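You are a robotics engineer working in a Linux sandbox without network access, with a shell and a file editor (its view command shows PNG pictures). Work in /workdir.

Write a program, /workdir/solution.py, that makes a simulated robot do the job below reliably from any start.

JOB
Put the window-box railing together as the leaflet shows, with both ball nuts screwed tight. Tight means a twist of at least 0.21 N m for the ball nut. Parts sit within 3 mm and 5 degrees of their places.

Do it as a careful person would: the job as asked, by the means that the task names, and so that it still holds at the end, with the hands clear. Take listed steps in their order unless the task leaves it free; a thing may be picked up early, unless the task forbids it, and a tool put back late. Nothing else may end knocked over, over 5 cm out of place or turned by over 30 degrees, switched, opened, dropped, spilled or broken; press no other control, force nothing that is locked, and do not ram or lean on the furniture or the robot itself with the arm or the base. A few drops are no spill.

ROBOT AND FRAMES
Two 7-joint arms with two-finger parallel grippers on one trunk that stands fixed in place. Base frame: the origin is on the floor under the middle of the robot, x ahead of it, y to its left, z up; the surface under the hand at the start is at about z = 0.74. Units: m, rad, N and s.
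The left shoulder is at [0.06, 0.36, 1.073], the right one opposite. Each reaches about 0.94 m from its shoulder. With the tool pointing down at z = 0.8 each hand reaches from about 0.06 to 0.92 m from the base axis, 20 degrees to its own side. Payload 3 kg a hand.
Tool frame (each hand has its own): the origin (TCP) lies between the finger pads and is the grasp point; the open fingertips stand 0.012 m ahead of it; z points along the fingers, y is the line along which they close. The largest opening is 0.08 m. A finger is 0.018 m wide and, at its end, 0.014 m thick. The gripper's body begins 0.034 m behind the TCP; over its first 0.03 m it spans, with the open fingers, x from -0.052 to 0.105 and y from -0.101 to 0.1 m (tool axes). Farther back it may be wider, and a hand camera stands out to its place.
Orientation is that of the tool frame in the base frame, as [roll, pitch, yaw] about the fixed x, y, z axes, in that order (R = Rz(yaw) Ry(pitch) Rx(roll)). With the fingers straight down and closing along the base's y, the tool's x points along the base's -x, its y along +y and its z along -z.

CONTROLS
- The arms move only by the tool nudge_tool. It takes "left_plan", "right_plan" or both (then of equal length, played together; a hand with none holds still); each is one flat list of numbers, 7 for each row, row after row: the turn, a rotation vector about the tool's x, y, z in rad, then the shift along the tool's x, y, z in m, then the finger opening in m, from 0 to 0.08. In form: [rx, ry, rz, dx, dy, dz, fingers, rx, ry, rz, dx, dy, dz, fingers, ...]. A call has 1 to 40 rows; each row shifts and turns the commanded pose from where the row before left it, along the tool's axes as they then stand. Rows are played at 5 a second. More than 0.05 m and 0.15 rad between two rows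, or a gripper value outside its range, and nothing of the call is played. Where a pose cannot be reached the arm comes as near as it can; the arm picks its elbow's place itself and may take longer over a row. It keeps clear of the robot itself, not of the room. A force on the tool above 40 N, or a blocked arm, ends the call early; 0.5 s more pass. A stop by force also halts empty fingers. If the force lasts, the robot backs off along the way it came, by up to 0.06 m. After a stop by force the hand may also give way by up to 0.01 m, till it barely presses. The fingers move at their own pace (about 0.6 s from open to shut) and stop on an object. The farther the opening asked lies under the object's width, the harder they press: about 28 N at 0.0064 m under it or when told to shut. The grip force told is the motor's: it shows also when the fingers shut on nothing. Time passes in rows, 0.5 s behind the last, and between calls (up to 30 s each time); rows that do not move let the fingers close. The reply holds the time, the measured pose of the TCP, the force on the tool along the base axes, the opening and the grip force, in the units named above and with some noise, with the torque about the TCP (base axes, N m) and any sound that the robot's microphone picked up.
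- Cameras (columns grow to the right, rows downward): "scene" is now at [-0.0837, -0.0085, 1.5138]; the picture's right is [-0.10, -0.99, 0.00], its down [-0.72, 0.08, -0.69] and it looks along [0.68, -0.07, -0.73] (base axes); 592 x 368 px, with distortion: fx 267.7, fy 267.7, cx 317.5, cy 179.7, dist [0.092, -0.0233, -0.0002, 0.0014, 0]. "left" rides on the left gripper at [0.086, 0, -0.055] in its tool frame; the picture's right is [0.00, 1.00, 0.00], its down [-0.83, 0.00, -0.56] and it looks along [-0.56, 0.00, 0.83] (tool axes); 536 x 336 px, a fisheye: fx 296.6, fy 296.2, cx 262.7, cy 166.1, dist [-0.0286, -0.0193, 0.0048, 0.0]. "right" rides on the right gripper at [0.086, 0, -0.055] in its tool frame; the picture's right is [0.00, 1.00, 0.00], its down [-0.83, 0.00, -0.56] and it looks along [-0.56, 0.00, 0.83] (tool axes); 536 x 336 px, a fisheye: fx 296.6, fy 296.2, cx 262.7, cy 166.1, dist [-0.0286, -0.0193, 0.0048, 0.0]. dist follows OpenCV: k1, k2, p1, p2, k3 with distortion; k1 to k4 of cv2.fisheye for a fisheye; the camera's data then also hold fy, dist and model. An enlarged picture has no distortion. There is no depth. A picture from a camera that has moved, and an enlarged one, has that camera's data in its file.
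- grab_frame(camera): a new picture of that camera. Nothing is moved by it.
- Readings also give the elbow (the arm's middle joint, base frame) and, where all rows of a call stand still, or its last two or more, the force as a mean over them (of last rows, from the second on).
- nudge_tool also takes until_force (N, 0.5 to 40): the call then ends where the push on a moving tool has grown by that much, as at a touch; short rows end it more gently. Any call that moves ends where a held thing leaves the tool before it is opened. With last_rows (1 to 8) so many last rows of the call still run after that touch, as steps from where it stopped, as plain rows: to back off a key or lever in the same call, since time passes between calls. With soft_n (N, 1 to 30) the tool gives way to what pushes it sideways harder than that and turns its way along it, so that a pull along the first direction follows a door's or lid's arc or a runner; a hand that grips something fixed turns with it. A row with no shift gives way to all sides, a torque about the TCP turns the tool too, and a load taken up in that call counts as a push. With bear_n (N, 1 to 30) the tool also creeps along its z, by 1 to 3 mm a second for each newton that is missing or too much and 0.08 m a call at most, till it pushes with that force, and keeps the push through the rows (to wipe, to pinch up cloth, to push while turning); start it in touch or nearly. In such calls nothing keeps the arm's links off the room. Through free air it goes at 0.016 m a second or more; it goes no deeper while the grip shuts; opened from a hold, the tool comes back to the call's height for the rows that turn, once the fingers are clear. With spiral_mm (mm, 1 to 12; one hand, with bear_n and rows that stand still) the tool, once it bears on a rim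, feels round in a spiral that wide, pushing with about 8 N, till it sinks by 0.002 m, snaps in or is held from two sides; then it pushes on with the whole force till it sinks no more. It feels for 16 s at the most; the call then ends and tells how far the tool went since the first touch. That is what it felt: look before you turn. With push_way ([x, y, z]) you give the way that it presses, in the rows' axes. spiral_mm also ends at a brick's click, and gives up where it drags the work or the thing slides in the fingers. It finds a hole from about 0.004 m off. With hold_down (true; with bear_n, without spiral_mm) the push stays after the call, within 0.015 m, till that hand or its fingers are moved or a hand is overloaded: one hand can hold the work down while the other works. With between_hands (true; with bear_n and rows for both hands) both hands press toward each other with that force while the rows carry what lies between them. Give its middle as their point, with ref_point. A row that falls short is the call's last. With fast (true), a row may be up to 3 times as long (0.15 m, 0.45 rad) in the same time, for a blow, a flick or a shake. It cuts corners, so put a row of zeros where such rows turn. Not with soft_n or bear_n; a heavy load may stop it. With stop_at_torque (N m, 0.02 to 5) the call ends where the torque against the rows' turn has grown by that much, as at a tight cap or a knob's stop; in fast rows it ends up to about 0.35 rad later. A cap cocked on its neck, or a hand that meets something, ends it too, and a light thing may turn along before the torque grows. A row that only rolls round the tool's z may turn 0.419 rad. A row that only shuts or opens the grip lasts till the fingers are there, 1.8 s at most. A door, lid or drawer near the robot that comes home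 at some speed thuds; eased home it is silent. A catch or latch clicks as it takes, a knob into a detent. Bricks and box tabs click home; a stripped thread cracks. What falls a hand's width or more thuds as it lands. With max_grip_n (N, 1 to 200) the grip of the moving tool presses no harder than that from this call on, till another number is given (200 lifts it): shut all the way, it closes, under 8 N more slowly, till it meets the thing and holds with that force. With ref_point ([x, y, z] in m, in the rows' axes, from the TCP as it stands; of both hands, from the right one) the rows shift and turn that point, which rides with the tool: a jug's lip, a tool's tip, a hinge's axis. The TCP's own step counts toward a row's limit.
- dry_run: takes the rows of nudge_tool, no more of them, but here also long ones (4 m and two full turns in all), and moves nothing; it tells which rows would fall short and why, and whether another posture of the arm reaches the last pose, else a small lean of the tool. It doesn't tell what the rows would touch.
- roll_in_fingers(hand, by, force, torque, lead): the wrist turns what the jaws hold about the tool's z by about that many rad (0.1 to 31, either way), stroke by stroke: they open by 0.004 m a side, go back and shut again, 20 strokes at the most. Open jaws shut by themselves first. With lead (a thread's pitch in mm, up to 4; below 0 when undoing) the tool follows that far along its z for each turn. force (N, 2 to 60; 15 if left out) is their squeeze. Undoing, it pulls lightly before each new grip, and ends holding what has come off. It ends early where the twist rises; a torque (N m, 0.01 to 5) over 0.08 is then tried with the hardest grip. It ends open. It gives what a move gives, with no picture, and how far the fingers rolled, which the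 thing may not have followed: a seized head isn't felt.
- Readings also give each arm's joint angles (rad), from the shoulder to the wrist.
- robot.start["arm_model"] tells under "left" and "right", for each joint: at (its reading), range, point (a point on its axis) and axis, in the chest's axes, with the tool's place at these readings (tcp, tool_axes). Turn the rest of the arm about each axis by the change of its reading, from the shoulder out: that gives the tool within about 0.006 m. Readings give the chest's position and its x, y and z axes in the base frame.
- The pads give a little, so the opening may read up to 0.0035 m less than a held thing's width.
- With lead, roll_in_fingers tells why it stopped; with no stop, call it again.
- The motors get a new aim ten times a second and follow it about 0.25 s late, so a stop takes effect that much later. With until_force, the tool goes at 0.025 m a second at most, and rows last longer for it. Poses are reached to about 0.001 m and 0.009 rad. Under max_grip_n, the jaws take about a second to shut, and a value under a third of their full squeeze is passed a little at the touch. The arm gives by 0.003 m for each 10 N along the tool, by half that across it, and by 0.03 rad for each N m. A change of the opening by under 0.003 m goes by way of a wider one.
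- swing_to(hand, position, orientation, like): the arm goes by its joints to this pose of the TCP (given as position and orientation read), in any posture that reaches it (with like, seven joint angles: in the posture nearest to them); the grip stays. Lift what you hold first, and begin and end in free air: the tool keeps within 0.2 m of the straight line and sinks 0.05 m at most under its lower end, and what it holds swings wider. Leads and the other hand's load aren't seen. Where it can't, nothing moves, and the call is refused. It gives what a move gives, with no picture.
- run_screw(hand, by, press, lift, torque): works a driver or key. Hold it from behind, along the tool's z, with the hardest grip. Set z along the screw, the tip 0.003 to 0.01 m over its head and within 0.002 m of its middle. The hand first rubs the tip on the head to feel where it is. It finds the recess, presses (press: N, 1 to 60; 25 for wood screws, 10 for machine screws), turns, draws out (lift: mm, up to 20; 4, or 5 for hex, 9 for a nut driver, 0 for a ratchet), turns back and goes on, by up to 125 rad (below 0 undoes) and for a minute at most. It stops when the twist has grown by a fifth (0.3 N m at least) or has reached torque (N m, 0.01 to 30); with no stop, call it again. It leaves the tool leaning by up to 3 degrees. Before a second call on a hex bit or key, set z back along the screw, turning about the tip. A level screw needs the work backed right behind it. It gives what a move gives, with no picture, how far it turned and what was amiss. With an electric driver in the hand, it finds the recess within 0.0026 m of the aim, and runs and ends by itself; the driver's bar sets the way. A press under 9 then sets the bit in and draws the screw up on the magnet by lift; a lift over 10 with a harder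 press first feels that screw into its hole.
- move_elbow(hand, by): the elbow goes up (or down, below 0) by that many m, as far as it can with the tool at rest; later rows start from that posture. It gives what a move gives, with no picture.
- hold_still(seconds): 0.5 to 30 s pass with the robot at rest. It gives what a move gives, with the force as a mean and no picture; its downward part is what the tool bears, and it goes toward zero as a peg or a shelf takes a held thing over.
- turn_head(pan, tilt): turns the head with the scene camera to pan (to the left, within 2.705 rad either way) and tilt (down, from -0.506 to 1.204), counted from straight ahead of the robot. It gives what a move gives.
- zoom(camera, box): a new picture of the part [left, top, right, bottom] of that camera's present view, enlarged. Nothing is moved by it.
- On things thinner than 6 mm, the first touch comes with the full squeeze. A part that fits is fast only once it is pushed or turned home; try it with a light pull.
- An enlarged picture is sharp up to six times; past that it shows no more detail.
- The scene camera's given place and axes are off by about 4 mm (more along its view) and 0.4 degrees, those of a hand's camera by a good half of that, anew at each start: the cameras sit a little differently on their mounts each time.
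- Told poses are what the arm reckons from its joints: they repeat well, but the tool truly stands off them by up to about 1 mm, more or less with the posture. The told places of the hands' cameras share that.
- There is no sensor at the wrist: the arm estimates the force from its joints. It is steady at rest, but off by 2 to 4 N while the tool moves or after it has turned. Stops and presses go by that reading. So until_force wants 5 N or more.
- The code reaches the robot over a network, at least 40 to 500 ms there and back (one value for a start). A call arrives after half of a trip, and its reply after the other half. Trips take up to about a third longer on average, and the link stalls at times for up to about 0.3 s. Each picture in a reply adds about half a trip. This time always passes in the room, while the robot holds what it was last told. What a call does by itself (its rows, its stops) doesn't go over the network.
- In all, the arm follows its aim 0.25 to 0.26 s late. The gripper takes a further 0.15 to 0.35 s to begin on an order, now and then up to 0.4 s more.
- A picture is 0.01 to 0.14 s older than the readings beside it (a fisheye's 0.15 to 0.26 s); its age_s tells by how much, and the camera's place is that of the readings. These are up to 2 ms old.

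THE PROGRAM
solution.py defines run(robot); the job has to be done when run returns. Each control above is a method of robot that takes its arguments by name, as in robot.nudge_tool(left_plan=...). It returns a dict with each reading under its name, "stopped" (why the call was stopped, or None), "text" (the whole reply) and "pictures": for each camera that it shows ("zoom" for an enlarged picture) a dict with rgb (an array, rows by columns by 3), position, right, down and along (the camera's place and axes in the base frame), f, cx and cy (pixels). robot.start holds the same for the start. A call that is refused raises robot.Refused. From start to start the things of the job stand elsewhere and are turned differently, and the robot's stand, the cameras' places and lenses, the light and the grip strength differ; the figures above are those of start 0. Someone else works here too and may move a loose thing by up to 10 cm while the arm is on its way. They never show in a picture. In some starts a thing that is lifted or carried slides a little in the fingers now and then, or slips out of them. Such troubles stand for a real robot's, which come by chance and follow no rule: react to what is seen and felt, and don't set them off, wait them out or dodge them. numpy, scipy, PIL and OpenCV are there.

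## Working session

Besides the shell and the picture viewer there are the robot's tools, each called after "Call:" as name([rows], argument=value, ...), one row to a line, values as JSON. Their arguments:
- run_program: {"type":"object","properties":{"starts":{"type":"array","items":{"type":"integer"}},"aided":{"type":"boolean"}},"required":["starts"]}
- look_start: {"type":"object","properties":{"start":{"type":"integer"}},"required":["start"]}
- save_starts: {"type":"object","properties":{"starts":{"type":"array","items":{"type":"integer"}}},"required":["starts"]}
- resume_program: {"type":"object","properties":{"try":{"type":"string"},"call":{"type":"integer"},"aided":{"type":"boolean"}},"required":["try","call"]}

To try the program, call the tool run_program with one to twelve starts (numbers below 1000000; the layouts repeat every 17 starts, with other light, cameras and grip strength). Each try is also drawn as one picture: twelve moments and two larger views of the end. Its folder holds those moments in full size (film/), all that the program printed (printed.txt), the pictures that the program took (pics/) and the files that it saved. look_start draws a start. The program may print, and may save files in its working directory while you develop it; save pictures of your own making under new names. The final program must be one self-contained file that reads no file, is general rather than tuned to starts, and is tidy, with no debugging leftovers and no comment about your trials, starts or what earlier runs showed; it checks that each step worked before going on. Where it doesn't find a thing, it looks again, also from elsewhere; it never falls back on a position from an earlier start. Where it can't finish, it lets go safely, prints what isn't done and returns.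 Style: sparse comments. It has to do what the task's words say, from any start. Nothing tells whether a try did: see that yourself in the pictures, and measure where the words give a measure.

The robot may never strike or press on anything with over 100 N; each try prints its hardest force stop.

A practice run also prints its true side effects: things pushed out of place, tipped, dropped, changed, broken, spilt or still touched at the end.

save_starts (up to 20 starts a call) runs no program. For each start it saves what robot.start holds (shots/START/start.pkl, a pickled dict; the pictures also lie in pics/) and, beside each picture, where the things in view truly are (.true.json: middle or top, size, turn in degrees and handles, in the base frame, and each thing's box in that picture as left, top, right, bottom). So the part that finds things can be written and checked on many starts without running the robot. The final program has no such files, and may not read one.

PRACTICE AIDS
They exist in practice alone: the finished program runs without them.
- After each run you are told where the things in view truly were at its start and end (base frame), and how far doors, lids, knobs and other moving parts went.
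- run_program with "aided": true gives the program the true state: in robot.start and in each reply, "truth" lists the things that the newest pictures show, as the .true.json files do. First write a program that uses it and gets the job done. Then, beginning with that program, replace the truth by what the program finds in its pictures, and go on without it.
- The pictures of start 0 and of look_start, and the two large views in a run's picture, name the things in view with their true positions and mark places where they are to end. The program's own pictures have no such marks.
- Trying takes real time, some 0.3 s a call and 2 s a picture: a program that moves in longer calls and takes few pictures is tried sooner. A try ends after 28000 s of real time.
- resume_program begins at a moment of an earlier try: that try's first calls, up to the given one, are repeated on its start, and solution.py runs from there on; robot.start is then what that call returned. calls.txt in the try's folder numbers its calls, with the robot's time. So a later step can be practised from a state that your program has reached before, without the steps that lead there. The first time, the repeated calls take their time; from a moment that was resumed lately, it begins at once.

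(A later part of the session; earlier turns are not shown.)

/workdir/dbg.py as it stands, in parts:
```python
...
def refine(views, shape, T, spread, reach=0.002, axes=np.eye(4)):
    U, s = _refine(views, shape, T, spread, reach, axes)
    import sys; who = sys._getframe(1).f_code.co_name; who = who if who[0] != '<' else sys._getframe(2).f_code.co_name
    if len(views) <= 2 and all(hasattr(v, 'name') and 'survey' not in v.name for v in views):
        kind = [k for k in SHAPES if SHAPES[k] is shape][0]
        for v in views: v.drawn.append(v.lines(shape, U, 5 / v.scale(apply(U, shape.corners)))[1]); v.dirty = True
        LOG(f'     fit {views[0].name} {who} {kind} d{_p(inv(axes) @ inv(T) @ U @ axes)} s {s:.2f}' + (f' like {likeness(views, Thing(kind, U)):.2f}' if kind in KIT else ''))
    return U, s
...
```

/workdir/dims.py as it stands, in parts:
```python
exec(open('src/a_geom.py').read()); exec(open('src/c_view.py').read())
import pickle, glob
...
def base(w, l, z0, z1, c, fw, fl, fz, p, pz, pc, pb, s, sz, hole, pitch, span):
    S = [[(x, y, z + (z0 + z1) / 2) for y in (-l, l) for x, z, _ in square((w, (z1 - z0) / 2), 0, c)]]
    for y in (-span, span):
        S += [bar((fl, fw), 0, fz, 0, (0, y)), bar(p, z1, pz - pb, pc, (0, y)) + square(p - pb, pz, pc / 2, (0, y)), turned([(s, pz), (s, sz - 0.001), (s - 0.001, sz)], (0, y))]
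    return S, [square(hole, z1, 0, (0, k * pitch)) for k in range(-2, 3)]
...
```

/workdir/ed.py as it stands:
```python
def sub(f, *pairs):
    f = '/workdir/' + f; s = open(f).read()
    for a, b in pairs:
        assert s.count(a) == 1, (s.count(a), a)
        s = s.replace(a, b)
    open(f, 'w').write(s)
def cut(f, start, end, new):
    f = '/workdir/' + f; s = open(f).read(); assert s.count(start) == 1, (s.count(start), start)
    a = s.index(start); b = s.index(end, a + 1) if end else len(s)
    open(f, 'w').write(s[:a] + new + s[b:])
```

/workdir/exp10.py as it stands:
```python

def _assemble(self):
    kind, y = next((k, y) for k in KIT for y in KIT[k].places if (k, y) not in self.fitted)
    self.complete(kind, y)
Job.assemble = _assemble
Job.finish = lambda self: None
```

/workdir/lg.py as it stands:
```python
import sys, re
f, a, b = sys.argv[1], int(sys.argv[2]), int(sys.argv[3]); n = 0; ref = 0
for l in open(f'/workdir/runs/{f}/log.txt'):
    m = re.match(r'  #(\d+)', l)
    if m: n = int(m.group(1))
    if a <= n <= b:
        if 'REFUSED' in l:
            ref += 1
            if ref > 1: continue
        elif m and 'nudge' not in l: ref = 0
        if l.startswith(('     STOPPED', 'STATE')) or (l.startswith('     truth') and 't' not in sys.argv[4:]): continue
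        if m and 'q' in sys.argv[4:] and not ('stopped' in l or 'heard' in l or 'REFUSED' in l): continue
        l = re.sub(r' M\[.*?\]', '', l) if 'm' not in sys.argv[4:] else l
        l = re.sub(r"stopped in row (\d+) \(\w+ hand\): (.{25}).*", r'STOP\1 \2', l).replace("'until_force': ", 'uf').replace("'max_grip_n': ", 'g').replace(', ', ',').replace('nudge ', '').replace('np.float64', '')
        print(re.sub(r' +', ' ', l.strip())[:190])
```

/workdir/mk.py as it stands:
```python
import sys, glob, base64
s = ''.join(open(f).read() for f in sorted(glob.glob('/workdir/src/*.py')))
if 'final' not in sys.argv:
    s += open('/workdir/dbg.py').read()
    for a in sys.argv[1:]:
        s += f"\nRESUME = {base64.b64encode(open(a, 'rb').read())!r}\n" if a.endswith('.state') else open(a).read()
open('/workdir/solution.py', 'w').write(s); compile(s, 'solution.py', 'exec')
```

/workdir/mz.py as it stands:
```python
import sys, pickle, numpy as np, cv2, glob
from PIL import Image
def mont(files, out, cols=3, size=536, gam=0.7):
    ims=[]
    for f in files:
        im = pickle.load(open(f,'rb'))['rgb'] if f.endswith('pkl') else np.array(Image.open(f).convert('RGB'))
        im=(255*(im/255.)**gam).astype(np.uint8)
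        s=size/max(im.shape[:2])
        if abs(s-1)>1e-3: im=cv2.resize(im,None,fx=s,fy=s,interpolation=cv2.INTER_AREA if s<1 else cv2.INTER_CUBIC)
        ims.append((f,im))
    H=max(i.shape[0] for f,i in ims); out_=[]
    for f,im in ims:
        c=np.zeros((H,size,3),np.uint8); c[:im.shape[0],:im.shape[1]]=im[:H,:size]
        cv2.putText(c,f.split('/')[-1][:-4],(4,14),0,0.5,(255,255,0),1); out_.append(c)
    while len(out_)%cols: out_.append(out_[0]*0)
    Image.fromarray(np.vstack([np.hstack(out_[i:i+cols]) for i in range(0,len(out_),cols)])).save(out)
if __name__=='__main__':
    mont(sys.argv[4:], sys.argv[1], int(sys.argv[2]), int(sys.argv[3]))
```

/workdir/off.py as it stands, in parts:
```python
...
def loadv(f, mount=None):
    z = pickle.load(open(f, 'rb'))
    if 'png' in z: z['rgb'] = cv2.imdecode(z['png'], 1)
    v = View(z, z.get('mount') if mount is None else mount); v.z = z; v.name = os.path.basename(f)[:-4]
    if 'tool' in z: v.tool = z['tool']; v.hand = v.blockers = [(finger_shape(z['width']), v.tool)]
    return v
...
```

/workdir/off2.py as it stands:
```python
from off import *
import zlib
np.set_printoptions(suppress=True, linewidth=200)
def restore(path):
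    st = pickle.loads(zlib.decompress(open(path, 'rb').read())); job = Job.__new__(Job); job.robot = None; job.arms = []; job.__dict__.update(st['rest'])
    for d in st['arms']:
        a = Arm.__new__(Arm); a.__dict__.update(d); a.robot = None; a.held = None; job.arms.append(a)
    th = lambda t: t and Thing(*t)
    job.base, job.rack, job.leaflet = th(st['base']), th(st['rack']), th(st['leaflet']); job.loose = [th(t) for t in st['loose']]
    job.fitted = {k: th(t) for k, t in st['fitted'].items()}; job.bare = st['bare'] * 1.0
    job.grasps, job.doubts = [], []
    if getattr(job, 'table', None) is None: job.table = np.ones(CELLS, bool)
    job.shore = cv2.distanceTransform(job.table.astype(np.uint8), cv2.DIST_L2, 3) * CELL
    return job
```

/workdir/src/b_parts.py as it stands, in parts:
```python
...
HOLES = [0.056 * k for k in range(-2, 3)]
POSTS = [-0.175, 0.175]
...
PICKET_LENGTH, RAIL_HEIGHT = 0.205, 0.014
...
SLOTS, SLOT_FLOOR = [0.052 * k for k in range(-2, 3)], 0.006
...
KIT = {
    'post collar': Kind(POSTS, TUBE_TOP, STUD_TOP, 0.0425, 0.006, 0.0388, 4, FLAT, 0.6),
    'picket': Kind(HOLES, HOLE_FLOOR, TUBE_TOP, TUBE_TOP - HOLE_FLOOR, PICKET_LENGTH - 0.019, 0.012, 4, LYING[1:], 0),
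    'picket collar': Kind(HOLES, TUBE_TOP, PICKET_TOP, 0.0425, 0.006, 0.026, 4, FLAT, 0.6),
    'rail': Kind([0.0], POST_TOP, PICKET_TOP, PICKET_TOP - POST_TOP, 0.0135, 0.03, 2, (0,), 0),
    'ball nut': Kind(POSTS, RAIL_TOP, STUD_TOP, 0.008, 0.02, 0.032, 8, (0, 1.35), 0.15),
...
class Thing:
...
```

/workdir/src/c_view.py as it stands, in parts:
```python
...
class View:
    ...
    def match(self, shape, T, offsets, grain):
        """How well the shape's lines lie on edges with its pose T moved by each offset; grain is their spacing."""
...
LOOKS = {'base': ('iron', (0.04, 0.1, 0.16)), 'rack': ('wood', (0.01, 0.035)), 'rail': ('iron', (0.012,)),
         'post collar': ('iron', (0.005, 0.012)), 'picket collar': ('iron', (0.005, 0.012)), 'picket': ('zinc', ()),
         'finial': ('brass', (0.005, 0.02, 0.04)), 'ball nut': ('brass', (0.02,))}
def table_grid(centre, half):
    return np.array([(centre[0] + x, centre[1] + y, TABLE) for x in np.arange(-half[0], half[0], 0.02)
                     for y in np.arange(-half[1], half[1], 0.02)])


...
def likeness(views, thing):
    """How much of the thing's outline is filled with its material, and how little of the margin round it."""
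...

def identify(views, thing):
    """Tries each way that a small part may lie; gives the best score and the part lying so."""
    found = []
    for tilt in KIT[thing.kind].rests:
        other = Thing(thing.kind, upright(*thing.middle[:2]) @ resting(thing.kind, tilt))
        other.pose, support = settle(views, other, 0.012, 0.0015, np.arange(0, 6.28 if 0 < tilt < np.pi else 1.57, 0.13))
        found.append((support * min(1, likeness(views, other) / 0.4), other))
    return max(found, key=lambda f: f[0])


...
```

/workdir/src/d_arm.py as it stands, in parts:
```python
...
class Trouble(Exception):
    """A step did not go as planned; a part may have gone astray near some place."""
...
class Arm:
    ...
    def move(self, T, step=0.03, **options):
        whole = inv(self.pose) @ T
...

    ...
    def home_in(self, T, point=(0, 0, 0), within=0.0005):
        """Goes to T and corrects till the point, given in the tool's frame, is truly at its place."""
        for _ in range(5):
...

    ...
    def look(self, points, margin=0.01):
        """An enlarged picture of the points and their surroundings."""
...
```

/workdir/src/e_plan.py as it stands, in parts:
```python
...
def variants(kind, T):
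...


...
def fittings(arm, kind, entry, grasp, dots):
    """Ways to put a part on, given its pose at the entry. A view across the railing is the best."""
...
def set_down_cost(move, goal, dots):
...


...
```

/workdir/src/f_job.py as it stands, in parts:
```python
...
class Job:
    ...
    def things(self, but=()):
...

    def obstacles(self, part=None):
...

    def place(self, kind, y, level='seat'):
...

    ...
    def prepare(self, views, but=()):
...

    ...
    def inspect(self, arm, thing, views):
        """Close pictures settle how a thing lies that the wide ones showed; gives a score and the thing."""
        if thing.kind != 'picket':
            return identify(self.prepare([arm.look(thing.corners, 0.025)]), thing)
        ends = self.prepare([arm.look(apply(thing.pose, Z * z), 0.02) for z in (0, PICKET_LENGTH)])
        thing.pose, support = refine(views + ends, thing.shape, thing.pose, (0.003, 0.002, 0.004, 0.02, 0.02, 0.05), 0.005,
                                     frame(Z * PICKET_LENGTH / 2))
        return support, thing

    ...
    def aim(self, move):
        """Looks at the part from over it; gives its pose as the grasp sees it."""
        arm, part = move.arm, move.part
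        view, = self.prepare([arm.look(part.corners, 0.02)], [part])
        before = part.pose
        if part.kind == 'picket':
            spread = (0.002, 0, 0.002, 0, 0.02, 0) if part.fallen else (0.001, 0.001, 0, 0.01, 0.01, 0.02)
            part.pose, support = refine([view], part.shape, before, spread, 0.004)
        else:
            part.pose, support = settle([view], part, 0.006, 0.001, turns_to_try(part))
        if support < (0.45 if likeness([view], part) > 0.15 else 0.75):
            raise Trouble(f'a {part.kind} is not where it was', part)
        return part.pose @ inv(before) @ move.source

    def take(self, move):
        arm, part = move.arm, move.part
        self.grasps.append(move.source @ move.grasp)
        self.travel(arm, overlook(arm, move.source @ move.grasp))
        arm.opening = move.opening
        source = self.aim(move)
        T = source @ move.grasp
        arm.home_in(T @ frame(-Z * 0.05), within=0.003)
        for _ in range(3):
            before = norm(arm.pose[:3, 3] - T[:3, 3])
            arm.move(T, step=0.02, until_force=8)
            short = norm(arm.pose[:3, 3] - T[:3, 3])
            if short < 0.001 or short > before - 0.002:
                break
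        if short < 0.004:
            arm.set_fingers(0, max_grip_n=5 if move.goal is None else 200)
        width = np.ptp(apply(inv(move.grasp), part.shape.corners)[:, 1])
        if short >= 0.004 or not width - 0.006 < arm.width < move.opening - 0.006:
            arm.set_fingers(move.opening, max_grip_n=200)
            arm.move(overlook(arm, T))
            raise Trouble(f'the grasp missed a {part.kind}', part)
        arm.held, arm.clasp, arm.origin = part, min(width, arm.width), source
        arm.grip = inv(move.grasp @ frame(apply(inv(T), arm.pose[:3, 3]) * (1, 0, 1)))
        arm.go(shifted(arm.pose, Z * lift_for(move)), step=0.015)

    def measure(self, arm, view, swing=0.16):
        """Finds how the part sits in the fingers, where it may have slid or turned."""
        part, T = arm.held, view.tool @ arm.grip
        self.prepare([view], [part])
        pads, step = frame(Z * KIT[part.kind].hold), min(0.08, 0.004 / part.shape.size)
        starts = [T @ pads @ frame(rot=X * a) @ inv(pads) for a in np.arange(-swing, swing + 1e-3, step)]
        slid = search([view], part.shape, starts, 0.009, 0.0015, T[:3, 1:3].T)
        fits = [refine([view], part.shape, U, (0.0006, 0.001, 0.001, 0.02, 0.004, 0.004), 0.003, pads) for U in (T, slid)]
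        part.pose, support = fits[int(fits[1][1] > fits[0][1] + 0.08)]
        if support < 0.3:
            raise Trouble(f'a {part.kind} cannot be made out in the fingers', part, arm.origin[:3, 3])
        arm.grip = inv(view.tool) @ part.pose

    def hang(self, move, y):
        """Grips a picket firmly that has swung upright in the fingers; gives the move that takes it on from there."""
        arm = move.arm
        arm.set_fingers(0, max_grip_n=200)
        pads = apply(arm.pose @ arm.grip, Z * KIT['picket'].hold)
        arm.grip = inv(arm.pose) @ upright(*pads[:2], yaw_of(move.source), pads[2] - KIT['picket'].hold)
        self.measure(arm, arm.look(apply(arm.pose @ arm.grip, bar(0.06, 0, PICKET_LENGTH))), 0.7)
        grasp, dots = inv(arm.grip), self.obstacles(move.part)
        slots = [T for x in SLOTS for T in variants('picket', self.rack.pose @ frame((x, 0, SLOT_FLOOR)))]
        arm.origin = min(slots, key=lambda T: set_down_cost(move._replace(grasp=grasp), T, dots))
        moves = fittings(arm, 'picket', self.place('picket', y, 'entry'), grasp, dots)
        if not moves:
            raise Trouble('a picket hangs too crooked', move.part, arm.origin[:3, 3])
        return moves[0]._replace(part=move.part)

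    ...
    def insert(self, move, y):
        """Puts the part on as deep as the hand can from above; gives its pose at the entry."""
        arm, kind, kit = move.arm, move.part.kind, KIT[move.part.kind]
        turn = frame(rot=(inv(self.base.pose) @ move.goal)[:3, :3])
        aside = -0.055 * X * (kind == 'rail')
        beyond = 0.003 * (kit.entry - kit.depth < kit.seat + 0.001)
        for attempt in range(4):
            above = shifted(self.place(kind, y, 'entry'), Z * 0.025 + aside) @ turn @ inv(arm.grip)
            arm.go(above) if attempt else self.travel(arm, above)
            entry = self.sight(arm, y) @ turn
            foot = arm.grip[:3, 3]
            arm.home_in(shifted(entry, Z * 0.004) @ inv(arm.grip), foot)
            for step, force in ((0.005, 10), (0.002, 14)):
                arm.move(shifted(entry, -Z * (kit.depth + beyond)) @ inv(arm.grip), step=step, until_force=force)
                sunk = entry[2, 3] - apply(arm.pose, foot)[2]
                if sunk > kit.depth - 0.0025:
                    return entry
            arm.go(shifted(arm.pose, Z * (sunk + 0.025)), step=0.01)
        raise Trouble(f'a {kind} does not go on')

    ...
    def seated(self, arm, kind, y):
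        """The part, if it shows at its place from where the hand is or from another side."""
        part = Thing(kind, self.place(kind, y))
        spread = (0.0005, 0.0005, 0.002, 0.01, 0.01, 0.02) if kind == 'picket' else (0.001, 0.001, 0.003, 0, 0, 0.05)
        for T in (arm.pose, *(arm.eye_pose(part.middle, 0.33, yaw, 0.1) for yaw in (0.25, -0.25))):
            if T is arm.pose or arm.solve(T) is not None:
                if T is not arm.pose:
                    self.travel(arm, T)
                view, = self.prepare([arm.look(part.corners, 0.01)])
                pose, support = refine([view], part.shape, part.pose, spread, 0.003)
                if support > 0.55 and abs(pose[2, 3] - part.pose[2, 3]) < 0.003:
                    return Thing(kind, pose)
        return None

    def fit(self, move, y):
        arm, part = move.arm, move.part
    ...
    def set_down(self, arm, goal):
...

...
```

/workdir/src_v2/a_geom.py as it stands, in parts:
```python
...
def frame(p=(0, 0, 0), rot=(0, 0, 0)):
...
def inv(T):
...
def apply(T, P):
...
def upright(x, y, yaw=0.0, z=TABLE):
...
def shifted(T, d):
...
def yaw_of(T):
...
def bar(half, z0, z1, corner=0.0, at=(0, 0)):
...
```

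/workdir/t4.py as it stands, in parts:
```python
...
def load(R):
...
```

```bash
cd /workdir && r=runs/025_start4; ls $r/film | tail -3; python3 mz.py /tmp/m.png 3 480 $r/v051_aim.jpg $r/v064_aim.jpg $r/v065_hang.jpg $r/v066_sight.jpg $r/v067_seated.jpg $r/film/$(ls $r/film | tail -1)
```

```text
09_383s.png
10_505s.png
11_602s.png
```

View /tmp/m.png

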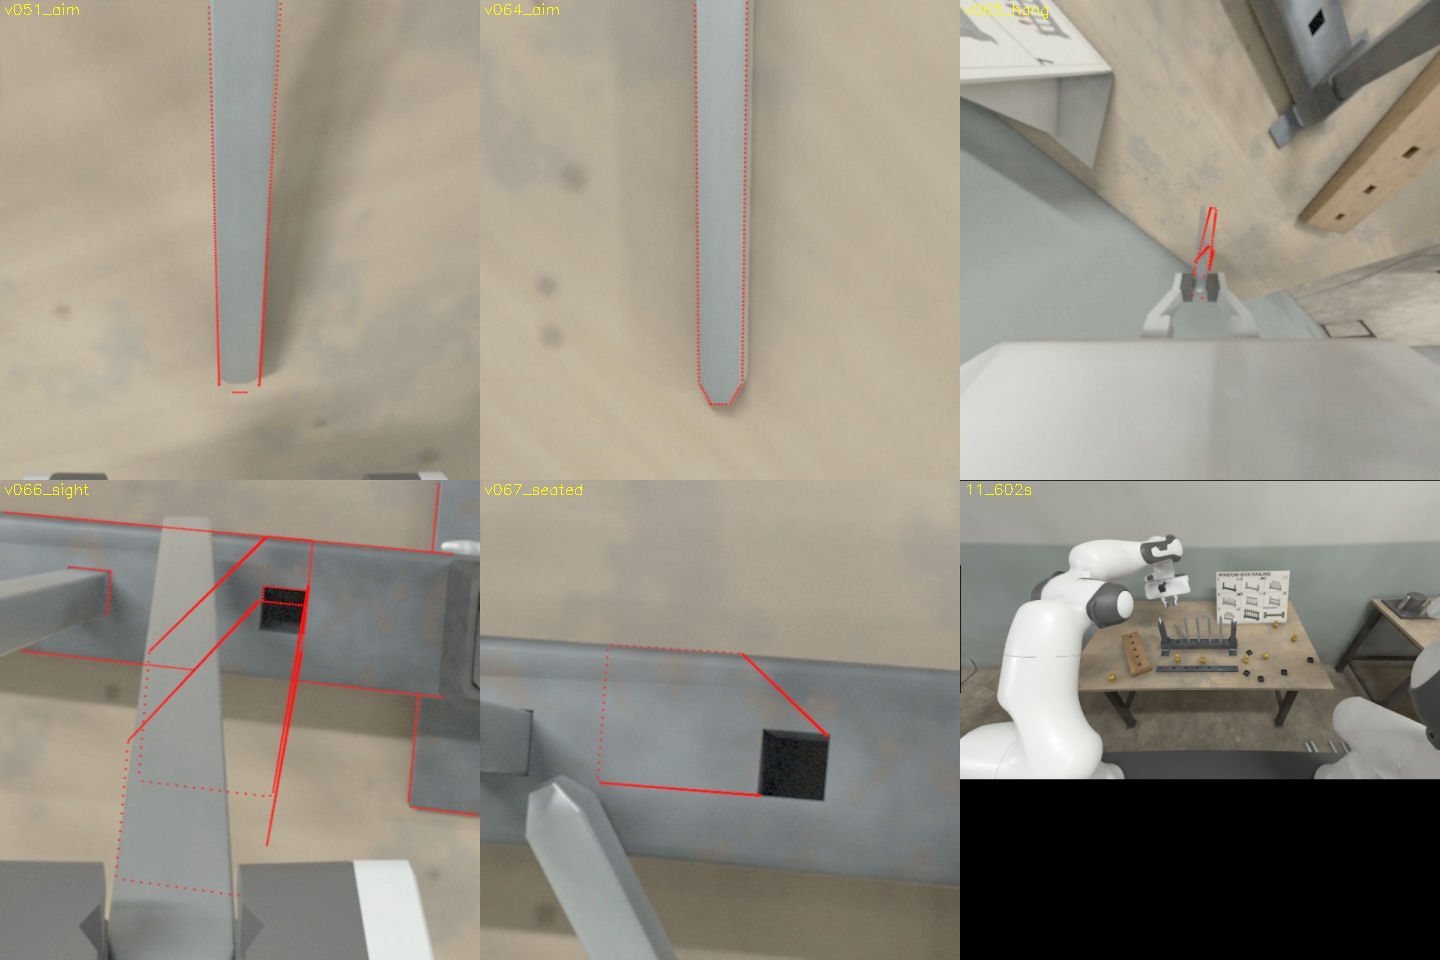

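```bash
cd /workdir && cat > t25.py <<'EOF'
from off2 import *
import re, collections
cases = []
for r in sorted(glob.glob('runs/02[02]_start*')) + ['runs/025_start4']:
    cur = None
    for l in open(r + '/log.txt'):
        m = re.match(r'seated (.*) (\S+)$', l)
        if m: cur = m.group(1), float(m.group(2))
        m = re.match(r'\s+fit (v\d+_seated) seated .* s (\S+)', l)
        if m: cases.append((r, m.group(1), *cur, float(m.group(2))))
pickle.dump(cases, open('/tmp/seated.pkl', 'wb'))
st = collections.defaultdict(list)
for r in sorted(glob.glob('runs/022_start*')):
    for l in open(r + '/log.txt'):
        m = re.match(r'\s+fit v\d+_(\w+) (\w+) (.*) d\[.* s (\S+)', l)
        if m and m.group(1) in ('sight', 'aim', 'seated'): st[m.group(1), m.group(2), m.group(3)].append(float(m.group(4)))
for k in sorted(st):
    a = np.array(st[k]); a = a.reshape(-1, 2).max(1) if k[1] == 'measure' else a
    print(k, len(a), np.sort(a)[:5], np.median(a))
print(len(cases))
EOF
python3 t25.py
```

```text
('aim', 'aim', 'picket') 44 [0.1  0.79 0.91 0.91 0.92] 0.98
('aim', 'settle', 'ball nut') 24 [0.04 0.05 0.06 0.09 0.4 ] 0.705
('aim', 'settle', 'finial') 29 [0.75 0.78 0.78 0.78 0.79] 0.83
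('aim', 'settle', 'picket collar') 55 [0.38 0.44 0.49 0.84 0.87] 0.94
('aim', 'settle', 'post collar') 22 [0.62 0.69 0.73 0.78 0.78] 0.85
('aim', 'settle', 'rail') 8 [0.6  0.72 0.8  0.88 0.93] 0.905
('seated', 'seated', 'ball nut') 10 [0.33 0.33 0.34 0.37 0.39] 0.4
('seated', 'seated', 'finial') 17 [0.19 0.22 0.24 0.73 0.78] 0.86
('seated', 'seated', 'picket') 42 [0.08 0.1  0.24 0.86 0.86] 0.96
('seated', 'seated', 'picket collar') 31 [0.81 0.87 0.89 0.9  0.9 ] 0.92
('seated', 'seated', 'post collar') 16 [0.62 0.76 0.76 0.78 0.79] 0.8200000000000001
('seated', 'seated', 'rail') 4 [0.86 0.88 0.88 0.93] 0.88
('sight', 'measure', 'ball nut') 8 [0.55 0.64 0.67 0.67 0.69] 0.6799999999999999
('sight', 'measure', 'finial') 15 [0.69 0.72 0.74 0.76 0.77] 0.79
('sight', 'measure', 'picket') 39 [0.85 0.85 0.87 0.87 0.88] 0.9
('sight', 'measure', 'picket collar') 32 [0.84 0.85 0.87 0.87 0.87] 0.91
('sight', 'measure', 'post collar') 16 [0.69 0.73 0.77 0.83 0.83] 0.855
('sight', 'measure', 'rail') 16 [0.64 0.66 0.67 0.67 0.7 ] 0.745
('sight', 'sight', 'base') 79 [0.3  0.54 0.57 0.58 0.58] 0.79
('sight', 'sight', 'picket') 47 [0.38 0.57 0.68 0.69 0.74] 0.91
142
```

```bash
cd /workdir && cat > t26.py <<'EOF'
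from off2 import *
import collections
cases = pickle.load(open('/tmp/seated.pkl', 'rb'))
res = collections.defaultdict(list)
def test(v, base, kind, y):
    part = Thing(kind, base @ frame((0, y, KIT[kind].seat)))
    spread = (0.0005, 0.0005, 0.002, 0.01, 0.01, 0.02) if kind == 'picket' else (0.001, 0.001, 0.003, 0, 0, 0.05)
    pose, s = refine([v], part.shape, part.pose, spread, 0.003)
    return [s] + [v.match(part.shape, pose, np.zeros((1, 3)), g)[0] for g in (0.0005, 0.001)] + [likeness([v], Thing(kind, pose))]
for r, name, kind, y, s in cases:
    v = loadv(f'{r}/{name}.pkl'); things = [Thing(*t) for t in v.z['things']]; base = things[0].pose
    prepare([v], table_grid(base[:2, 3], (0.21, 0.5)), things)
    res[kind, 'pos' if s > 0.55 and '025' not in r else 'low'].append(test(v, base, kind, y))
    if s > 0.55 and '025' not in r:
        things.append(Thing(kind, base @ frame((0, y, KIT[kind].seat)))); prepare([v], table_grid(base[:2, 3], (0.21, 0.5)), things)
        for k, ys in {'picket': [('picket collar', [y]), ('finial', [y])], 'rail': [('ball nut', POSTS), ('finial', HOLES)]}.get(kind, ()):
            for yy in ys: res[k, 'neg'].append(test(v, base, k, yy))
for k in sorted(res):
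    a = np.array(res[k]); print(k, len(a), 'min', a.min(0).round(2), 'med', np.median(a, 0).round(2), 'max', a.max(0).round(2))
print(np.round(res['picket', 'low'], 2))
EOF
python3 t26.py
```

```text
('ball nut', 'low') 6 min [0.33 0.15 0.17 0.57] med [0.36 0.24 0.36 0.77] max [0.41 0.35 0.44 0.8 ]
('ball nut', 'neg') 8 min [ 0.   -0.03  0.    0.  ] med [0. 0. 0. 0.] max [0.45 0.07 0.11 0.  ]
('ball nut', 'pos') 4 min [0.92 0.85 0.8  0.9 ] med [0.97 0.91 0.9  0.95] max [0.99 0.92 0.92 0.97]
('finial', 'low') 3 min [ 0.19 -0.1  -0.14  0.  ] med [ 0.22 -0.08 -0.13  0.  ] max [ 0.24 -0.03 -0.09  0.  ]
('finial', 'neg') 65 min [ 0.   -0.15 -0.19  0.  ] med [ 0.14 -0.03 -0.05  0.  ] max [0.68 0.49 0.52 0.  ]
('finial', 'pos') 14 min [0.73 0.85 0.81 0.95] med [0.87 0.9  0.88 0.95] max [0.92 0.91 0.89 0.97]
('picket', 'low') 4 min [ 0.08 -0.08 -0.11 -0.28] med [ 0.17  0.03  0.05 -0.03] max [0.66 0.19 0.17 0.76]
('picket', 'pos') 45 min [0.86 0.7  0.65 0.27] med [0.96 0.8  0.81 0.87] max [0.98 0.86 0.85 0.93]
('picket collar', 'neg') 45 min [ 0.24 -0.01 -0.05  0.21] med [0.37 0.11 0.11 0.49] max [0.57 0.24 0.27 0.66]
('picket collar', 'pos') 31 min [0.81 0.6  0.65 0.  ] med [0.92 0.77 0.73 0.  ] max [0.96 0.82 0.79 0.  ]
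('post collar', 'pos') 31 min [0.62 0.66 0.57 0.  ] med [0.82 0.73 0.66 0.  ] max [0.94 0.83 0.85 0.1 ]
('rail', 'pos') 4 min [0.91 0.79 0.79 0.47] med [0.91 0.84 0.83 0.75] max [0.94 0.85 0.84 0.81]
[[ 0.24  0.19  0.15 -0.28]
 [ 0.11 -0.08 -0.11 -0.01]
 [ 0.08 -0.03 -0.05 -0.06]
 [ 0.66  0.09  0.17  0.76]]
```

```bash
cd /workdir && python3 - <<'EOF'
from ed import *
sub('src/c_view.py', ('def identify(', '''def clarity(view, thing):
    """How well the picture's edges run along the thing's lines: about 0 by chance, 0.6 or more where it is there."""
    return view.match(thing.shape, thing.pose, np.zeros((1, 3)), 0.0005)[0]


def identify('''))
sub('src/f_job.py', ("(0.003, 0.002, 0.004, 0.02, 0.02, 0.05), 0.005,", "(0.003, 0.002, 0.004, 0.02, 0.02, 0), 0.005,"),
 ("if support < (0.45 if likeness([view], part) > 0.15 else 0.75):", "if support < 0.45 or (likeness([view], part) < 0.15 and clarity(view, part) < 0.45):"),
 ("max_grip_n=5 if move.goal is None else 200", "max_grip_n=8 if move.goal is None else 200"),
 ("        if support < 0.3:\n            raise Trouble(f'a {part.kind} cannot be made out in", "        if support < 0.45 or clarity(view, part) < 0.25:\n            raise Trouble(f'a {part.kind} cannot be made out in"),
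 ("""        pads = apply(arm.pose @ arm.grip, Z * KIT['picket'].hold)
        arm.grip = inv(arm.pose) @ upright(*pads[:2], yaw_of(move.source), pads[2] - KIT['picket'].hold)
        self.measure(arm, arm.look(apply(arm.pose @ arm.grip, bar(0.06, 0, PICKET_LENGTH))), 0.7)
        grasp, dots = inv(arm.grip), self.obstacles(move.part)
        slots = [T for x in SLOTS for T in variants('picket', self.rack.pose @ frame((x, 0, SLOT_FLOOR)))]
        arm.origin = min(slots, key=lambda T: set_down_cost(move._replace(grasp=grasp), T, dots))
        moves = fittings(arm, 'picket', self.place('picket', y, 'entry'), grasp, dots)
""", """        pads, up = Z * KIT['picket'].hold, (arm.pose @ arm.grip)[2]
        arm.grip = arm.grip @ frame(pads, X * np.arctan2(-up[1], up[2])) @ frame(-pads)
        self.measure(arm, arm.look(apply(arm.pose @ arm.grip, bar(0.04, 0, 0.13))), 0.4)
        moves = fittings(arm, 'picket', self.place('picket', y, 'entry'), inv(arm.grip), self.obstacles(move.part))
"""),
 ("""                pose, support = refine([view], part.shape, part.pose, spread, 0.003)
                if support > 0.55 and abs(pose[2, 3] - part.pose[2, 3]) < 0.003:
                    return Thing(kind, pose)
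""", """                pose, support = refine([view], part.shape, part.pose, spread, 0.003)
                seen = Thing(kind, pose)
                if (support > 0.55 and clarity(view, seen) > 0.4 and abs(pose[2, 3] - part.pose[2, 3]) < 0.003
                        and (LOOKS[kind][0] != 'brass' or likeness([view], seen) > 0.3)):
                    return seen
"""))
sub('dbg.py', ("(f' like {likeness(views, Thing(kind, U)):.2f}' if kind in KIT else '')", "(f' like {likeness(views, Thing(kind, U)):.2f}' if kind in KIT else '') + f' cl {clarity(views[0], Thing(kind, U)):.2f}'"))
EOF
grep -n "def put_back" -A 14 src/f_job.py | head -20
```

```text
422:    def put_back(self, arm):
423-        """Sets what the hand holds down where it came from, or else on what is below it."""
424-        part = arm.held
425-        try:
426-            self.set_down(arm, arm.origin)
427-        except Trouble:
428-            if arm.held:
429-                arm.move(shifted(arm.pose, Z * (TABLE - arm.pose[2, 3])), step=0.005, until_force=7)
430-                self.let_go(arm)
431-            self.loose.remove(part)
432-
433-    def free_spots(self, part, dots):
434-        """Poses on the bare table with room for the part and the fingers, the handiest first."""
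435-        spots, long = [], part.shape.size > 0.1
436-        half = np.ptp(apply(resting(part.kind, KIT[part.kind].rests[0]), part.shape.corners), axis=0) / 2
```

```bash
cd /workdir && python3 - <<'EOF'
from ed import *
sub('src/f_job.py', ("""        moves = fittings(arm, 'picket', self.place('picket', y, 'entry'), inv(arm.grip), self.obstacles(move.part))
""", """        grasp, dots = inv(arm.grip), self.obstacles(move.part)
        slots = [T for x in SLOTS for T in variants('picket', self.rack.pose @ frame((x, 0, SLOT_FLOOR)))]
        arm.origin = min(slots, key=lambda T: set_down_cost(move._replace(grasp=grasp), T, dots))
        moves = fittings(arm, 'picket', self.place('picket', y, 'entry'), grasp, dots)
"""))
EOF
python3 mk.py runs/022_start4/s0280.state exp10.py
```

```text
(no output)
```

Call:
resume_program(try="022_start4", call=280, aided=true)

```text
start 4: the program ran to its end; ended at 603 s after 91 calls; force stops 0; side effects: none; picture: runs/026_start4/film.png
truly, at the start (base frame, m): picket middle [0.5, 0.368, 0.848], turned -61.0 degrees; small collar middle [0.441, -0.194, 0.748], turned 179.0 degrees; finial middle [0.798, -0.338, 0.768], turned 144.0 degrees; picket middle [0.546, 0.393, 0.848], turned -61.0 degrees; small collar middle [0.472, -0.132, 0.748], turned -123.0 degrees; finial middle [0.538, -0.135, 0.768], turned 46.0 degrees; picket middle [0.591, 0.418, 0.848], turned -61.0 degrees; small collar middle [0.598, -0.16, 0.748], turned 31.0 degrees; finial middle [0.685, -0.411, 0.768], turned 20.0 degrees; picket middle [0.637, 0.443, 0.848], turned -61.0 degrees; small collar middle [0.551, -0.452, 0.748], turned 72.0 degrees; finial middle [0.791, -0.179, 0.768], turned -148.0 degrees; picket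 middle [0.683, 0.468, 0.848], turned -61.0 degrees; small collar middle [0.478, -0.307, 0.748], turned -101.0 degrees; finial middle [0.539, 0.075, 0.768], turned -19.0 degrees; top rail middle [0.495, 0.1, 0.747], turned -90.0 degrees
truly, at the end (base frame, m): picket middle [0.639, 0.212, 0.851], turned 0.0 degrees; small collar middle [0.441, -0.194, 0.748], turned 179.0 degrees; finial middle [0.798, -0.338, 0.768], turned 144.0 degrees; picket middle [0.639, 0.156, 0.851], turned -90.0 degrees; small collar middle [0.472, -0.132, 0.748], turned -123.0 degrees; finial middle [0.538, -0.135, 0.768], turned 46.0 degrees; picket middle [0.639, 0.1, 0.851], turned -90.0 degrees; small collar middle [0.598, -0.16, 0.748], turned 31.0 degrees; finial middle [0.685, -0.411, 0.768], turned 20.0 degrees; picket middle [0.639, 0.043, 0.851], turned -90.0 degrees; small collar middle [0.551, -0.452, 0.748], turned 72.0 degrees; finial middle [0.569, 0.194, 0.768], turned 0.0 degrees; picket middle [0.64, -0.012, 0.851], turned -90.0 degrees; small collar middle [0.478, -0.307, 0.748], turned -101.0 degrees; finial middle [0.539, 0.075, 0.768], turned -19.0 degrees; top rail middle [0.495, 0.1, 0.747], turned -90.0 degrees
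Not done: 5 x picket collar not fitted; 1 x rail not fitted; 2 x ball nut not fitted; 5 x finial not fitted
hang:picket(fallen); #335:a picket does not go on; calls 371 pictures 61 sim 601.0 real 207 cpu 5
```

```bash
cd /workdir && python3 lg.py 026_start4 280 380 t | cut -c1-200; r=runs/026_start4; ls $r/*.jpg | tr '\n' ' '
```

```text
#281 480.7 swing l p[0.8013,0.1895,0.8152] w0.0502 F[-0.6,0.3,-0.2] q[0.0,0.8,0.0,1.3,-0.1]
truth [('picket',[0.714,0.217,0.774],71.0,107)]
fit v051_aim aim picket d[-0.5,-0.0,0.1,0.0,-2.6,0.0] s 0.68 like 0.00 cl 0.80
#284 483.6 l 1 p[0.7999,0.1896,0.8041] w0.0322 F[0.5,0.9,0.0] q[0.0,0.8,0.0,1.3,-0.1]
#285 486.2 l 3 {uf8} p[0.7923,0.1896,0.7553] w0.0322 F[-0.1,-0.1,0.0] q[0.0,0.9,0.0,1.2,-0.1]
#286 488.9 l 2 {g8} p[0.7923,0.1895,0.7551] w0.0119 F[-0.2,-0.6,-0.5] q[0.0,0.9,0.0,1.2,-0.1]
#287 492.6 l 15 p[0.7906,0.1898,0.9802] w0.0119 F[-1.7,-1.1,-2.7] q[0.0,0.9,0.0,1.5,-0.1]
hang
#288 494.2 l 2 {g200} p[0.7905,0.1896,0.9798] w0.0119 F[-1.2,-0.8,-3.2] q[0.0,0.8,0.0,1.5,-0.1]
truth [('picket',[0.796,0.181,0.88],71.0,4)]
fit v052_hang measure picket d[0.4,-1.5,-0.0,-51.1,3.6,-0.2] s 0.67 like 0.78 cl 0.59
fit v052_hang measure picket d[-0.2,-1.8,0.1,42.2,-0.5,0.0] s 0.96 like 0.81 cl 0.73
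insert
#291 497.5 l 1 p[0.7905,0.1899,1.015] w0.0119 F[-0.7,-0.7,-1.6] q[0.0,0.7,0.0,1.6,-0.1]
#292 500.2 swing l p[0.6311,0.2124,1.0156] w0.0119 F[-0.8,-0.2,-2.1] q[-0.0,1.8,0.0,1.2,0.2]
#293 501.1 l 1 p[0.6307,0.2119,1.0101] w0.0119 F[0.0,0.1,-1.5] q[-0.0,1.9,0.0,1.2,0.2]
truth [('picket',[0.638,0.212,0.909],90.0,0)]
fit v053_sight measure picket d[0.1,-0.0,0.1,14.5,0.7,0.1] s 0.86 like 0.85 cl 0.73
fit v053_sight measure picket d[-0.0,0.4,-0.7,67.0,-1.6,0.9] s 0.65 like 0.93 cl 0.72
fit v053_sight sight base d[-0.3,-0.0,-0.0,0.0,0.0,-2.6] s 0.60 cl 0.63
#296 503.6 l 1 p[0.63,0.2119,0.9882] w0.0119 F[-0.2,0.0,-2.2] q[-0.0,1.9,0.0,1.1,0.2]
#297 504.5 l 1 p[0.631,0.2116,0.9889] w0.0119 F[-0.4,-0.2,-3.1] q[-0.0,1.9,0.0,1.1,0.2]
#298 505.4 l 1 p[0.63,0.212,0.9893] w0.0119 F[-0.6,0.0,-3.7] q[-0.0,1.9,0.0,1.1,0.2]
#299 506.2 l 1 p[0.63,0.2118,0.9884] w0.0119 F[-1.0,-0.4,-3.2] q[-0.0,1.9,0.0,1.1,0.2]
#300 507.1 l 1 p[0.6309,0.2119,0.9887] w0.0119 F[-1.1,-0.5,-2.6] q[-0.0,1.9,0.0,1.1,0.2]
#301 509.9 l 9 {uf10} p[0.6306,0.2116,0.9521] w0.0119 F[1.1,-0.3,-0.6] q[-0.0,1.9,0.0,1.0,0.2] ["STOP9 the force on the tool cha
#302 511.3 l 4 {uf14} p[0.631,0.212,0.952] w0.0119 F[-0.3,0.4,10.7] q[-0.0,1.9,0.0,1.0,0.2]
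#303 513.2 l 6 p[0.6297,0.2129,1.0023] w0.0119 F[-1.3,-0.6,-2.6] q[-0.0,1.9,0.0,1.1,0.2]
#304 514.1 l 1 p[0.6309,0.2115,1.0095] w0.0119 F[-2.0,-0.2,-2.4] q[-0.0,1.9,0.0,1.2,0.2]
truth [('picket',[0.64,0.211,0.91],90.0,1)]
fit v054_sight measure picket d[-0.0,-0.6,-0.2,9.8,4.6,0.0] s 0.87 like 0.77 cl 0.73
fit v054_sight measure picket d[-0.6,-0.1,0.4,40.8,-3.3,0.0] s 0.58 like 0.82 cl 0.62
fit v054_sight sight base d[-0.0,0.1,-0.0,0.0,0.0,-1.0] s 0.64 cl 0.64
#307 516.8 l 1 p[0.6298,0.2122,0.989] w0.0119 F[-2.3,-0.5,-2.7] q[-0.0,1.9,0.0,1.1,0.2]
#308 517.7 l 1 p[0.6299,0.2118,0.9891] w0.0119 F[-1.7,-0.4,-2.3] q[-0.0,1.9,0.0,1.1,0.2]
#309 518.5 l 1 p[0.6298,0.2119,0.989] w0.0119 F[-1.6,-0.4,-2.1] q[-0.0,1.9,0.0,1.1,0.2]
#310 519.4 l 1 p[0.6296,0.2119,0.9881] w0.0119 F[-1.7,-0.8,-2.4] q[-0.0,1.9,0.0,1.1,0.2]
#311 520.3 l 1 p[0.6305,0.2125,0.9891] w0.0119 F[-2.0,-1.1,-3.0] q[-0.0,1.9,0.0,1.1,0.2]
#312 523.1 l 9 {uf10} p[0.6306,0.2115,0.952] w0.0119 F[0.3,0.3,-2.6] q[-0.0,1.9,0.0,1.0,0.2] ["STOP9 the force on the tool cha
#313 524.6 l 4 {uf14} p[0.6307,0.2117,0.9519] w0.0119 F[0.7,0.4,10.7] q[-0.0,1.9,0.0,1.0,0.2]
#314 526.4 l 6 p[0.6297,0.2118,1.0033] w0.0119 F[0.9,1.3,-2.5] q[0.0,1.9,0.0,1.1,0.2]
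#315 527.3 l 1 p[0.6304,0.212,1.0094] w0.0119 F[1.0,1.0,-2.0] q[0.0,1.9,0.0,1.2,0.2]
truth [('picket',[0.639,0.212,0.909],90.0,1)]
fit v055_sight measure picket d[-0.0,-0.1,-0.1,7.9,0.7,-0.0] s 0.89 like 0.77 cl 0.72
fit v055_sight measure picket d[-0.1,0.2,-0.5,53.6,-0.9,0.1] s 0.62 like 0.92 cl 0.73
fit v055_sight sight base d[-0.0,0.0,-0.0,-0.0,0.0,-2.0] s 0.63 cl 0.63
#318 529.8 l 1 p[0.6299,0.2119,0.9896] w0.0119 F[0.3,1.2,-1.2] q[0.0,1.9,0.0,1.1,0.2]
#319 530.7 l 1 p[0.6294,0.2119,0.9894] w0.0119 F[0.7,1.2,-0.8] q[0.0,1.9,0.0,1.1,0.2]
#320 531.6 l 1 p[0.6293,0.212,0.9877] w0.0119 F[0.0,1.6,-1.0] q[0.0,1.9,0.0,1.1,0.2]
#321 532.5 l 1 p[0.6294,0.2118,0.9891] w0.0119 F[0.8,1.9,-1.5] q[0.0,1.9,0.0,1.1,0.2]
#322 533.7 l 9 {uf10} p[0.6297,0.2116,0.988] w0.0119 F[0.0,0.1,-1.4] q[0.0,1.9,0.0,1.1,0.2] ["STOP3 the force on the tool cha
#323 538.8 l 22 {uf14} p[0.6298,0.2112,0.9514] w0.0119 F[-0.8,0.1,7.3] q[0.0,1.9,0.0,1.0,0.2]
#324 540.7 l 6 p[0.6296,0.2124,1.0052] w0.0119 F[-1.0,-0.3,-5.0] q[0.0,1.9,0.0,1.1,0.2]
#325 541.6 l 1 p[0.6294,0.2125,1.0095] w0.0119 F[-0.8,-0.5,-4.8] q[0.0,1.9,0.0,1.1,0.2]
truth [('picket',[0.638,0.212,0.909],90.0,1)]
fit v056_sight measure picket d[0.0,-0.1,0.2,14.3,1.8,0.1] s 0.90 like 0.68 cl 0.74
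fit v056_sight measure picket d[-0.2,0.2,-0.4,58.6,-1.8,0.7] s 0.63 like 0.91 cl 0.70
fit v056_sight sight base d[-0.6,0.0,-0.0,0.0,0.0,-2.0] s 0.62 cl 0.63
#328 544.1 l 1 p[0.6289,0.211,0.9894] w0.0119 F[-0.5,-0.2,-3.5] q[0.0,1.9,0.0,1.1,0.2]
#329 545.0 l 1 p[0.6289,0.2112,0.9882] w0.0119 F[-0.1,-0.8,-4.4] q[0.0,1.9,0.0,1.1,0.2]
#330 545.9 l 1 p[0.6287,0.2124,0.9886] w0.0119 F[-0.4,-0.9,-4.3] q[0.0,1.9,0.0,1.1,0.2]
#331 546.9 l 1 p[0.6289,0.2117,0.988] w0.0119 F[-0.7,-0.6,-3.9] q[0.0,1.9,0.0,1.1,0.2]
#332 547.8 l 1 p[0.6291,0.2117,0.9894] w0.0119 F[-0.5,-0.2,-3.5] q[0.0,1.9,0.0,1.1,0.2]
#333 550.5 l 9 {uf10} p[0.6294,0.2117,0.9515] w0.0119 F[0.8,-0.6,-1.9] q[0.0,2.0,0.0,1.0,0.2] ["STOP9 the force on the tool cha
#334 552.0 l 4 {uf14} p[0.6297,0.212,0.9514] w0.0119 F[-0.8,-1.5,9.8] q[0.0,2.0,0.0,1.0,0.2]
#335 553.9 l 6 p[0.6283,0.2125,1.0026] w0.0119 F[-0.9,-0.5,-1.5] q[0.0,1.9,0.0,1.1,0.2]
TROUBLE a picket does not go on
recover
put_back
set_down
#336 555.0 l 1 p[0.6283,0.2127,1.0154] w0.0119 F[-0.5,-1.1,-2.0] q[0.0,1.9,0.0,1.1,0.2]
#337 557.1 swing l p[0.5586,0.2125,1.0153] w0.0119 F[0.9,-0.6,-2.0] q[0.1,2.2,-0.1,1.0,-0.7]
#338 559.2 swing l p[0.4971,0.3754,1.0156] w0.0119 F[0.5,-0.5,-2.5] q[0.0,2.5,-0.1,1.0,-1.0]
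#339 560.9 l 1 p[0.497,0.3767,0.9943] w0.0119 F[0.9,-0.1,-3.1] q[-0.0,2.5,-0.1,0.9,-1.0]
#340 561.8 l 1 p[0.4972,0.3763,0.9851] w0.0119 F[-0.3,0.7,-3.1] q[-0.0,2.5,-0.1,0.9,-1.0]
#341 564.4 l 9 {uf7} p[0.4975,0.3756,0.9484] w0.0119 F[-1.1,-0.3,0.9] q[-0.0,2.5,-0.1,0.8,-1.0] ["STOP9 the force on the tool cha
#342 565.9 l 2 {g200} p[0.4975,0.3757,0.9484] w0.0229 F[-0.7,-0.3,1.9] q[-0.0,2.5,-0.1,0.8,-1.0]
#343 567.0 l 2 p[0.4997,0.3703,1.0035] w0.0229 F[1.6,0.0,0.4] q[0.0,2.5,-0.1,0.9,-1.0]
find_base_again
#344 570.0 swing l p[0.5303,-0.0004,1.1416] w0.0229 F[0.3,-0.2,-0.6] q[0.0,1.5,0.2,1.6,0.6]
#347 573.1 swing l p[0.5301,0.2006,1.1418] w0.0229 F[-0.7,-1.1,0.8] q[-0.1,1.9,0.1,1.6,0.3]
base [0.6387 0.0994 0.8425] yaw 0 tilt 0
look_round
missing {}
advance picket 0.112
take picket [0.502 0.3664 0.8519] yaw 29 tilt 0 left cost 0.08 open 0.032 hand yaw -151 z [-0. -0.01 -1. ] > yaw -180 z [ 0. -0. -1.] at [0.638 0.211 0.786]
#350 576.9 swing l p[0.5023,0.3679,1.0299] w0.0229 F[0.1,-0.8,1.8] q[0.0,2.5,0.0,0.9,0.5]
truth [('picket',[0.5,0.368,0.848],29.0,0)]
fit v059_aim aim picket d[-1.8,2.9,-0.0,4.3,0.4,-6.1] s 0.94 like 0.71 cl 0.86
#353 580.0 l 2 p[0.4993,0.3676,0.9894] w0.0319 F[-0.7,-2.5,1.0] q[0.0,2.5,0.0,0.8,0.5]
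#354 582.7 l 3 {uf8} p[0.4994,0.3676,0.939] w0.0319 F[1.3,1.9,0.9] q[0.0,2.6,0.0,0.7,0.5]
#355 584.1 l 2 {g200} p[0.4994,0.3677,0.9391] w0.0119 F[0.5,1.1,0.7] q[0.0,2.6,0.0,0.7,0.5]
#356 585.6 l 4 p[0.5003,0.3679,0.9896] w0.0119 F[0.5,1.1,-1.2] q[0.0,2.5,0.0,0.8,0.5]
insert
#357 586.7 l 1 p[0.4997,0.3678,1.0043] w0.0119 F[0.3,1.2,-1.7] q[0.0,2.5,0.0,0.9,0.5]
#358 588.1 swing l p[0.5598,0.2562,1.0042] w0.0119 F[-0.1,1.1,-2.2] q[0.1,2.3,-0.0,0.9,0.2]
#359 589.5 l 4 p[0.6375,0.2118,1.0007] w0.0119 F[-0.3,1.2,-1.6] q[0.0,2.0,-0.0,1.0,0.3]
truth [('picket',[0.64,0.212,0.91],0.0,0)]
fit v060_sight measure picket d[0.1,2.0,-1.6,-12.9,-0.2,-0.2] s 0.89 like 0.72 cl 0.72
fit v060_sight measure picket d[0.1,-1.3,0.2,-84.1,0.2,0.4] s 0.91 like 0.81 cl 0.76
fit v060_sight sight base d[-0.2,0.7,-0.0,-0.0,0.0,-1.5] s 0.64 cl 0.63
#362 592.1 l 1 p[0.6357,0.2119,0.9807] w0.0119 F[-0.2,1.5,-0.8] q[0.0,2.0,-0.0,0.9,0.3]
#363 593.0 l 1 p[0.6357,0.2127,0.9804] w0.0119 F[-0.7,0.8,-2.0] q[0.0,2.0,-0.0,0.9,0.3]
#364 593.8 l 1 p[0.6358,0.2122,0.9806] w0.0119 F[0.4,1.5,-2.1] q[0.0,2.0,-0.0,0.9,0.3]
#365 594.7 l 1 p[0.636,0.2118,0.9813] w0.0119 F[0.1,1.4,-2.5] q[0.0,2.0,-0.0,0.9,0.3]
#366 595.6 l 1 p[0.6348,0.2121,0.9803] w0.0119 F[1.0,1.2,-1.8] q[0.0,2.0,-0.0,0.9,0.3]
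#367 598.5 l 9 {uf10} p[0.6372,0.2119,0.9426] w0.0119 F[-1.7,-0.8,-2.2] q[0.0,2.0,-0.0,0.8,0.3] ["STOP9 the force on the tool cha
#368 600.0 l 2 {g200} p[0.6362,0.213,0.9423] w0.0229 F[-0.5,-0.5,-0.3] q[0.0,2.0,-0.0,0.8,0.3]
#369 601.0 l 2 p[0.6355,0.2119,0.9976] w0.0229 F[-0.2,-0.6,-0.6] q[0.0,2.0,-0.0,0.9,0.3]
seated picket 0.112
truth [('picket',[0.639,0.212,0.851],0.0,0)]
fit v061_seated seated picket d[-0.2,0.1,-0.9,-1.6,6.7,-6.2] s 0.97 like 0.93 cl 0.81
-> picket [0.6387 0.2117 0.8506] yaw -0 tilt 0
runs/026_start4/v051_aim.jpg runs/026_start4/v052_hang.jpg runs/026_start4/v053_sight.jpg runs/026_start4/v054_sight.jpg runs/026_start4/v055_sight.jpg runs/026_start4/v056_sight.jpg runs/026_start4/v057_survey_view.jpg runs/026_start4/v058_survey_view.jpg runs/026_start4/v059_aim.jpg runs/026_start4/v060_sight.jpg runs/026_start4/v061_seated.jpg 
```

```bash
cd /workdir && python3 - <<'EOF'
from ed import *
sub('src/f_job.py', ("""        beyond = 0.003 * (kit.entry - kit.depth < kit.seat + 0.001)
""", """        beyond = 0.003 * (kit.entry - kit.depth < kit.seat + 0.001)
        within, doubt = (0.001, 0.008) if kind == 'picket' else (0.0005, 0.0025)
"""), ("arm.home_in(shifted(entry, Z * 0.004) @ inv(arm.grip), foot)", "arm.home_in(shifted(entry, Z * (doubt + 0.0015)) @ inv(arm.grip), foot, within)"),
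("if sunk > kit.depth - 0.0025:", "if sunk > kit.depth - doubt:"),
("""            self.set_down(arm, arm.origin)
        except""", """            self.set_down(arm, arm.origin)
            part.pose = arm.origin
        except"""))
EOF
python3 mk.py exp9.py
```

```text
(no output)
```

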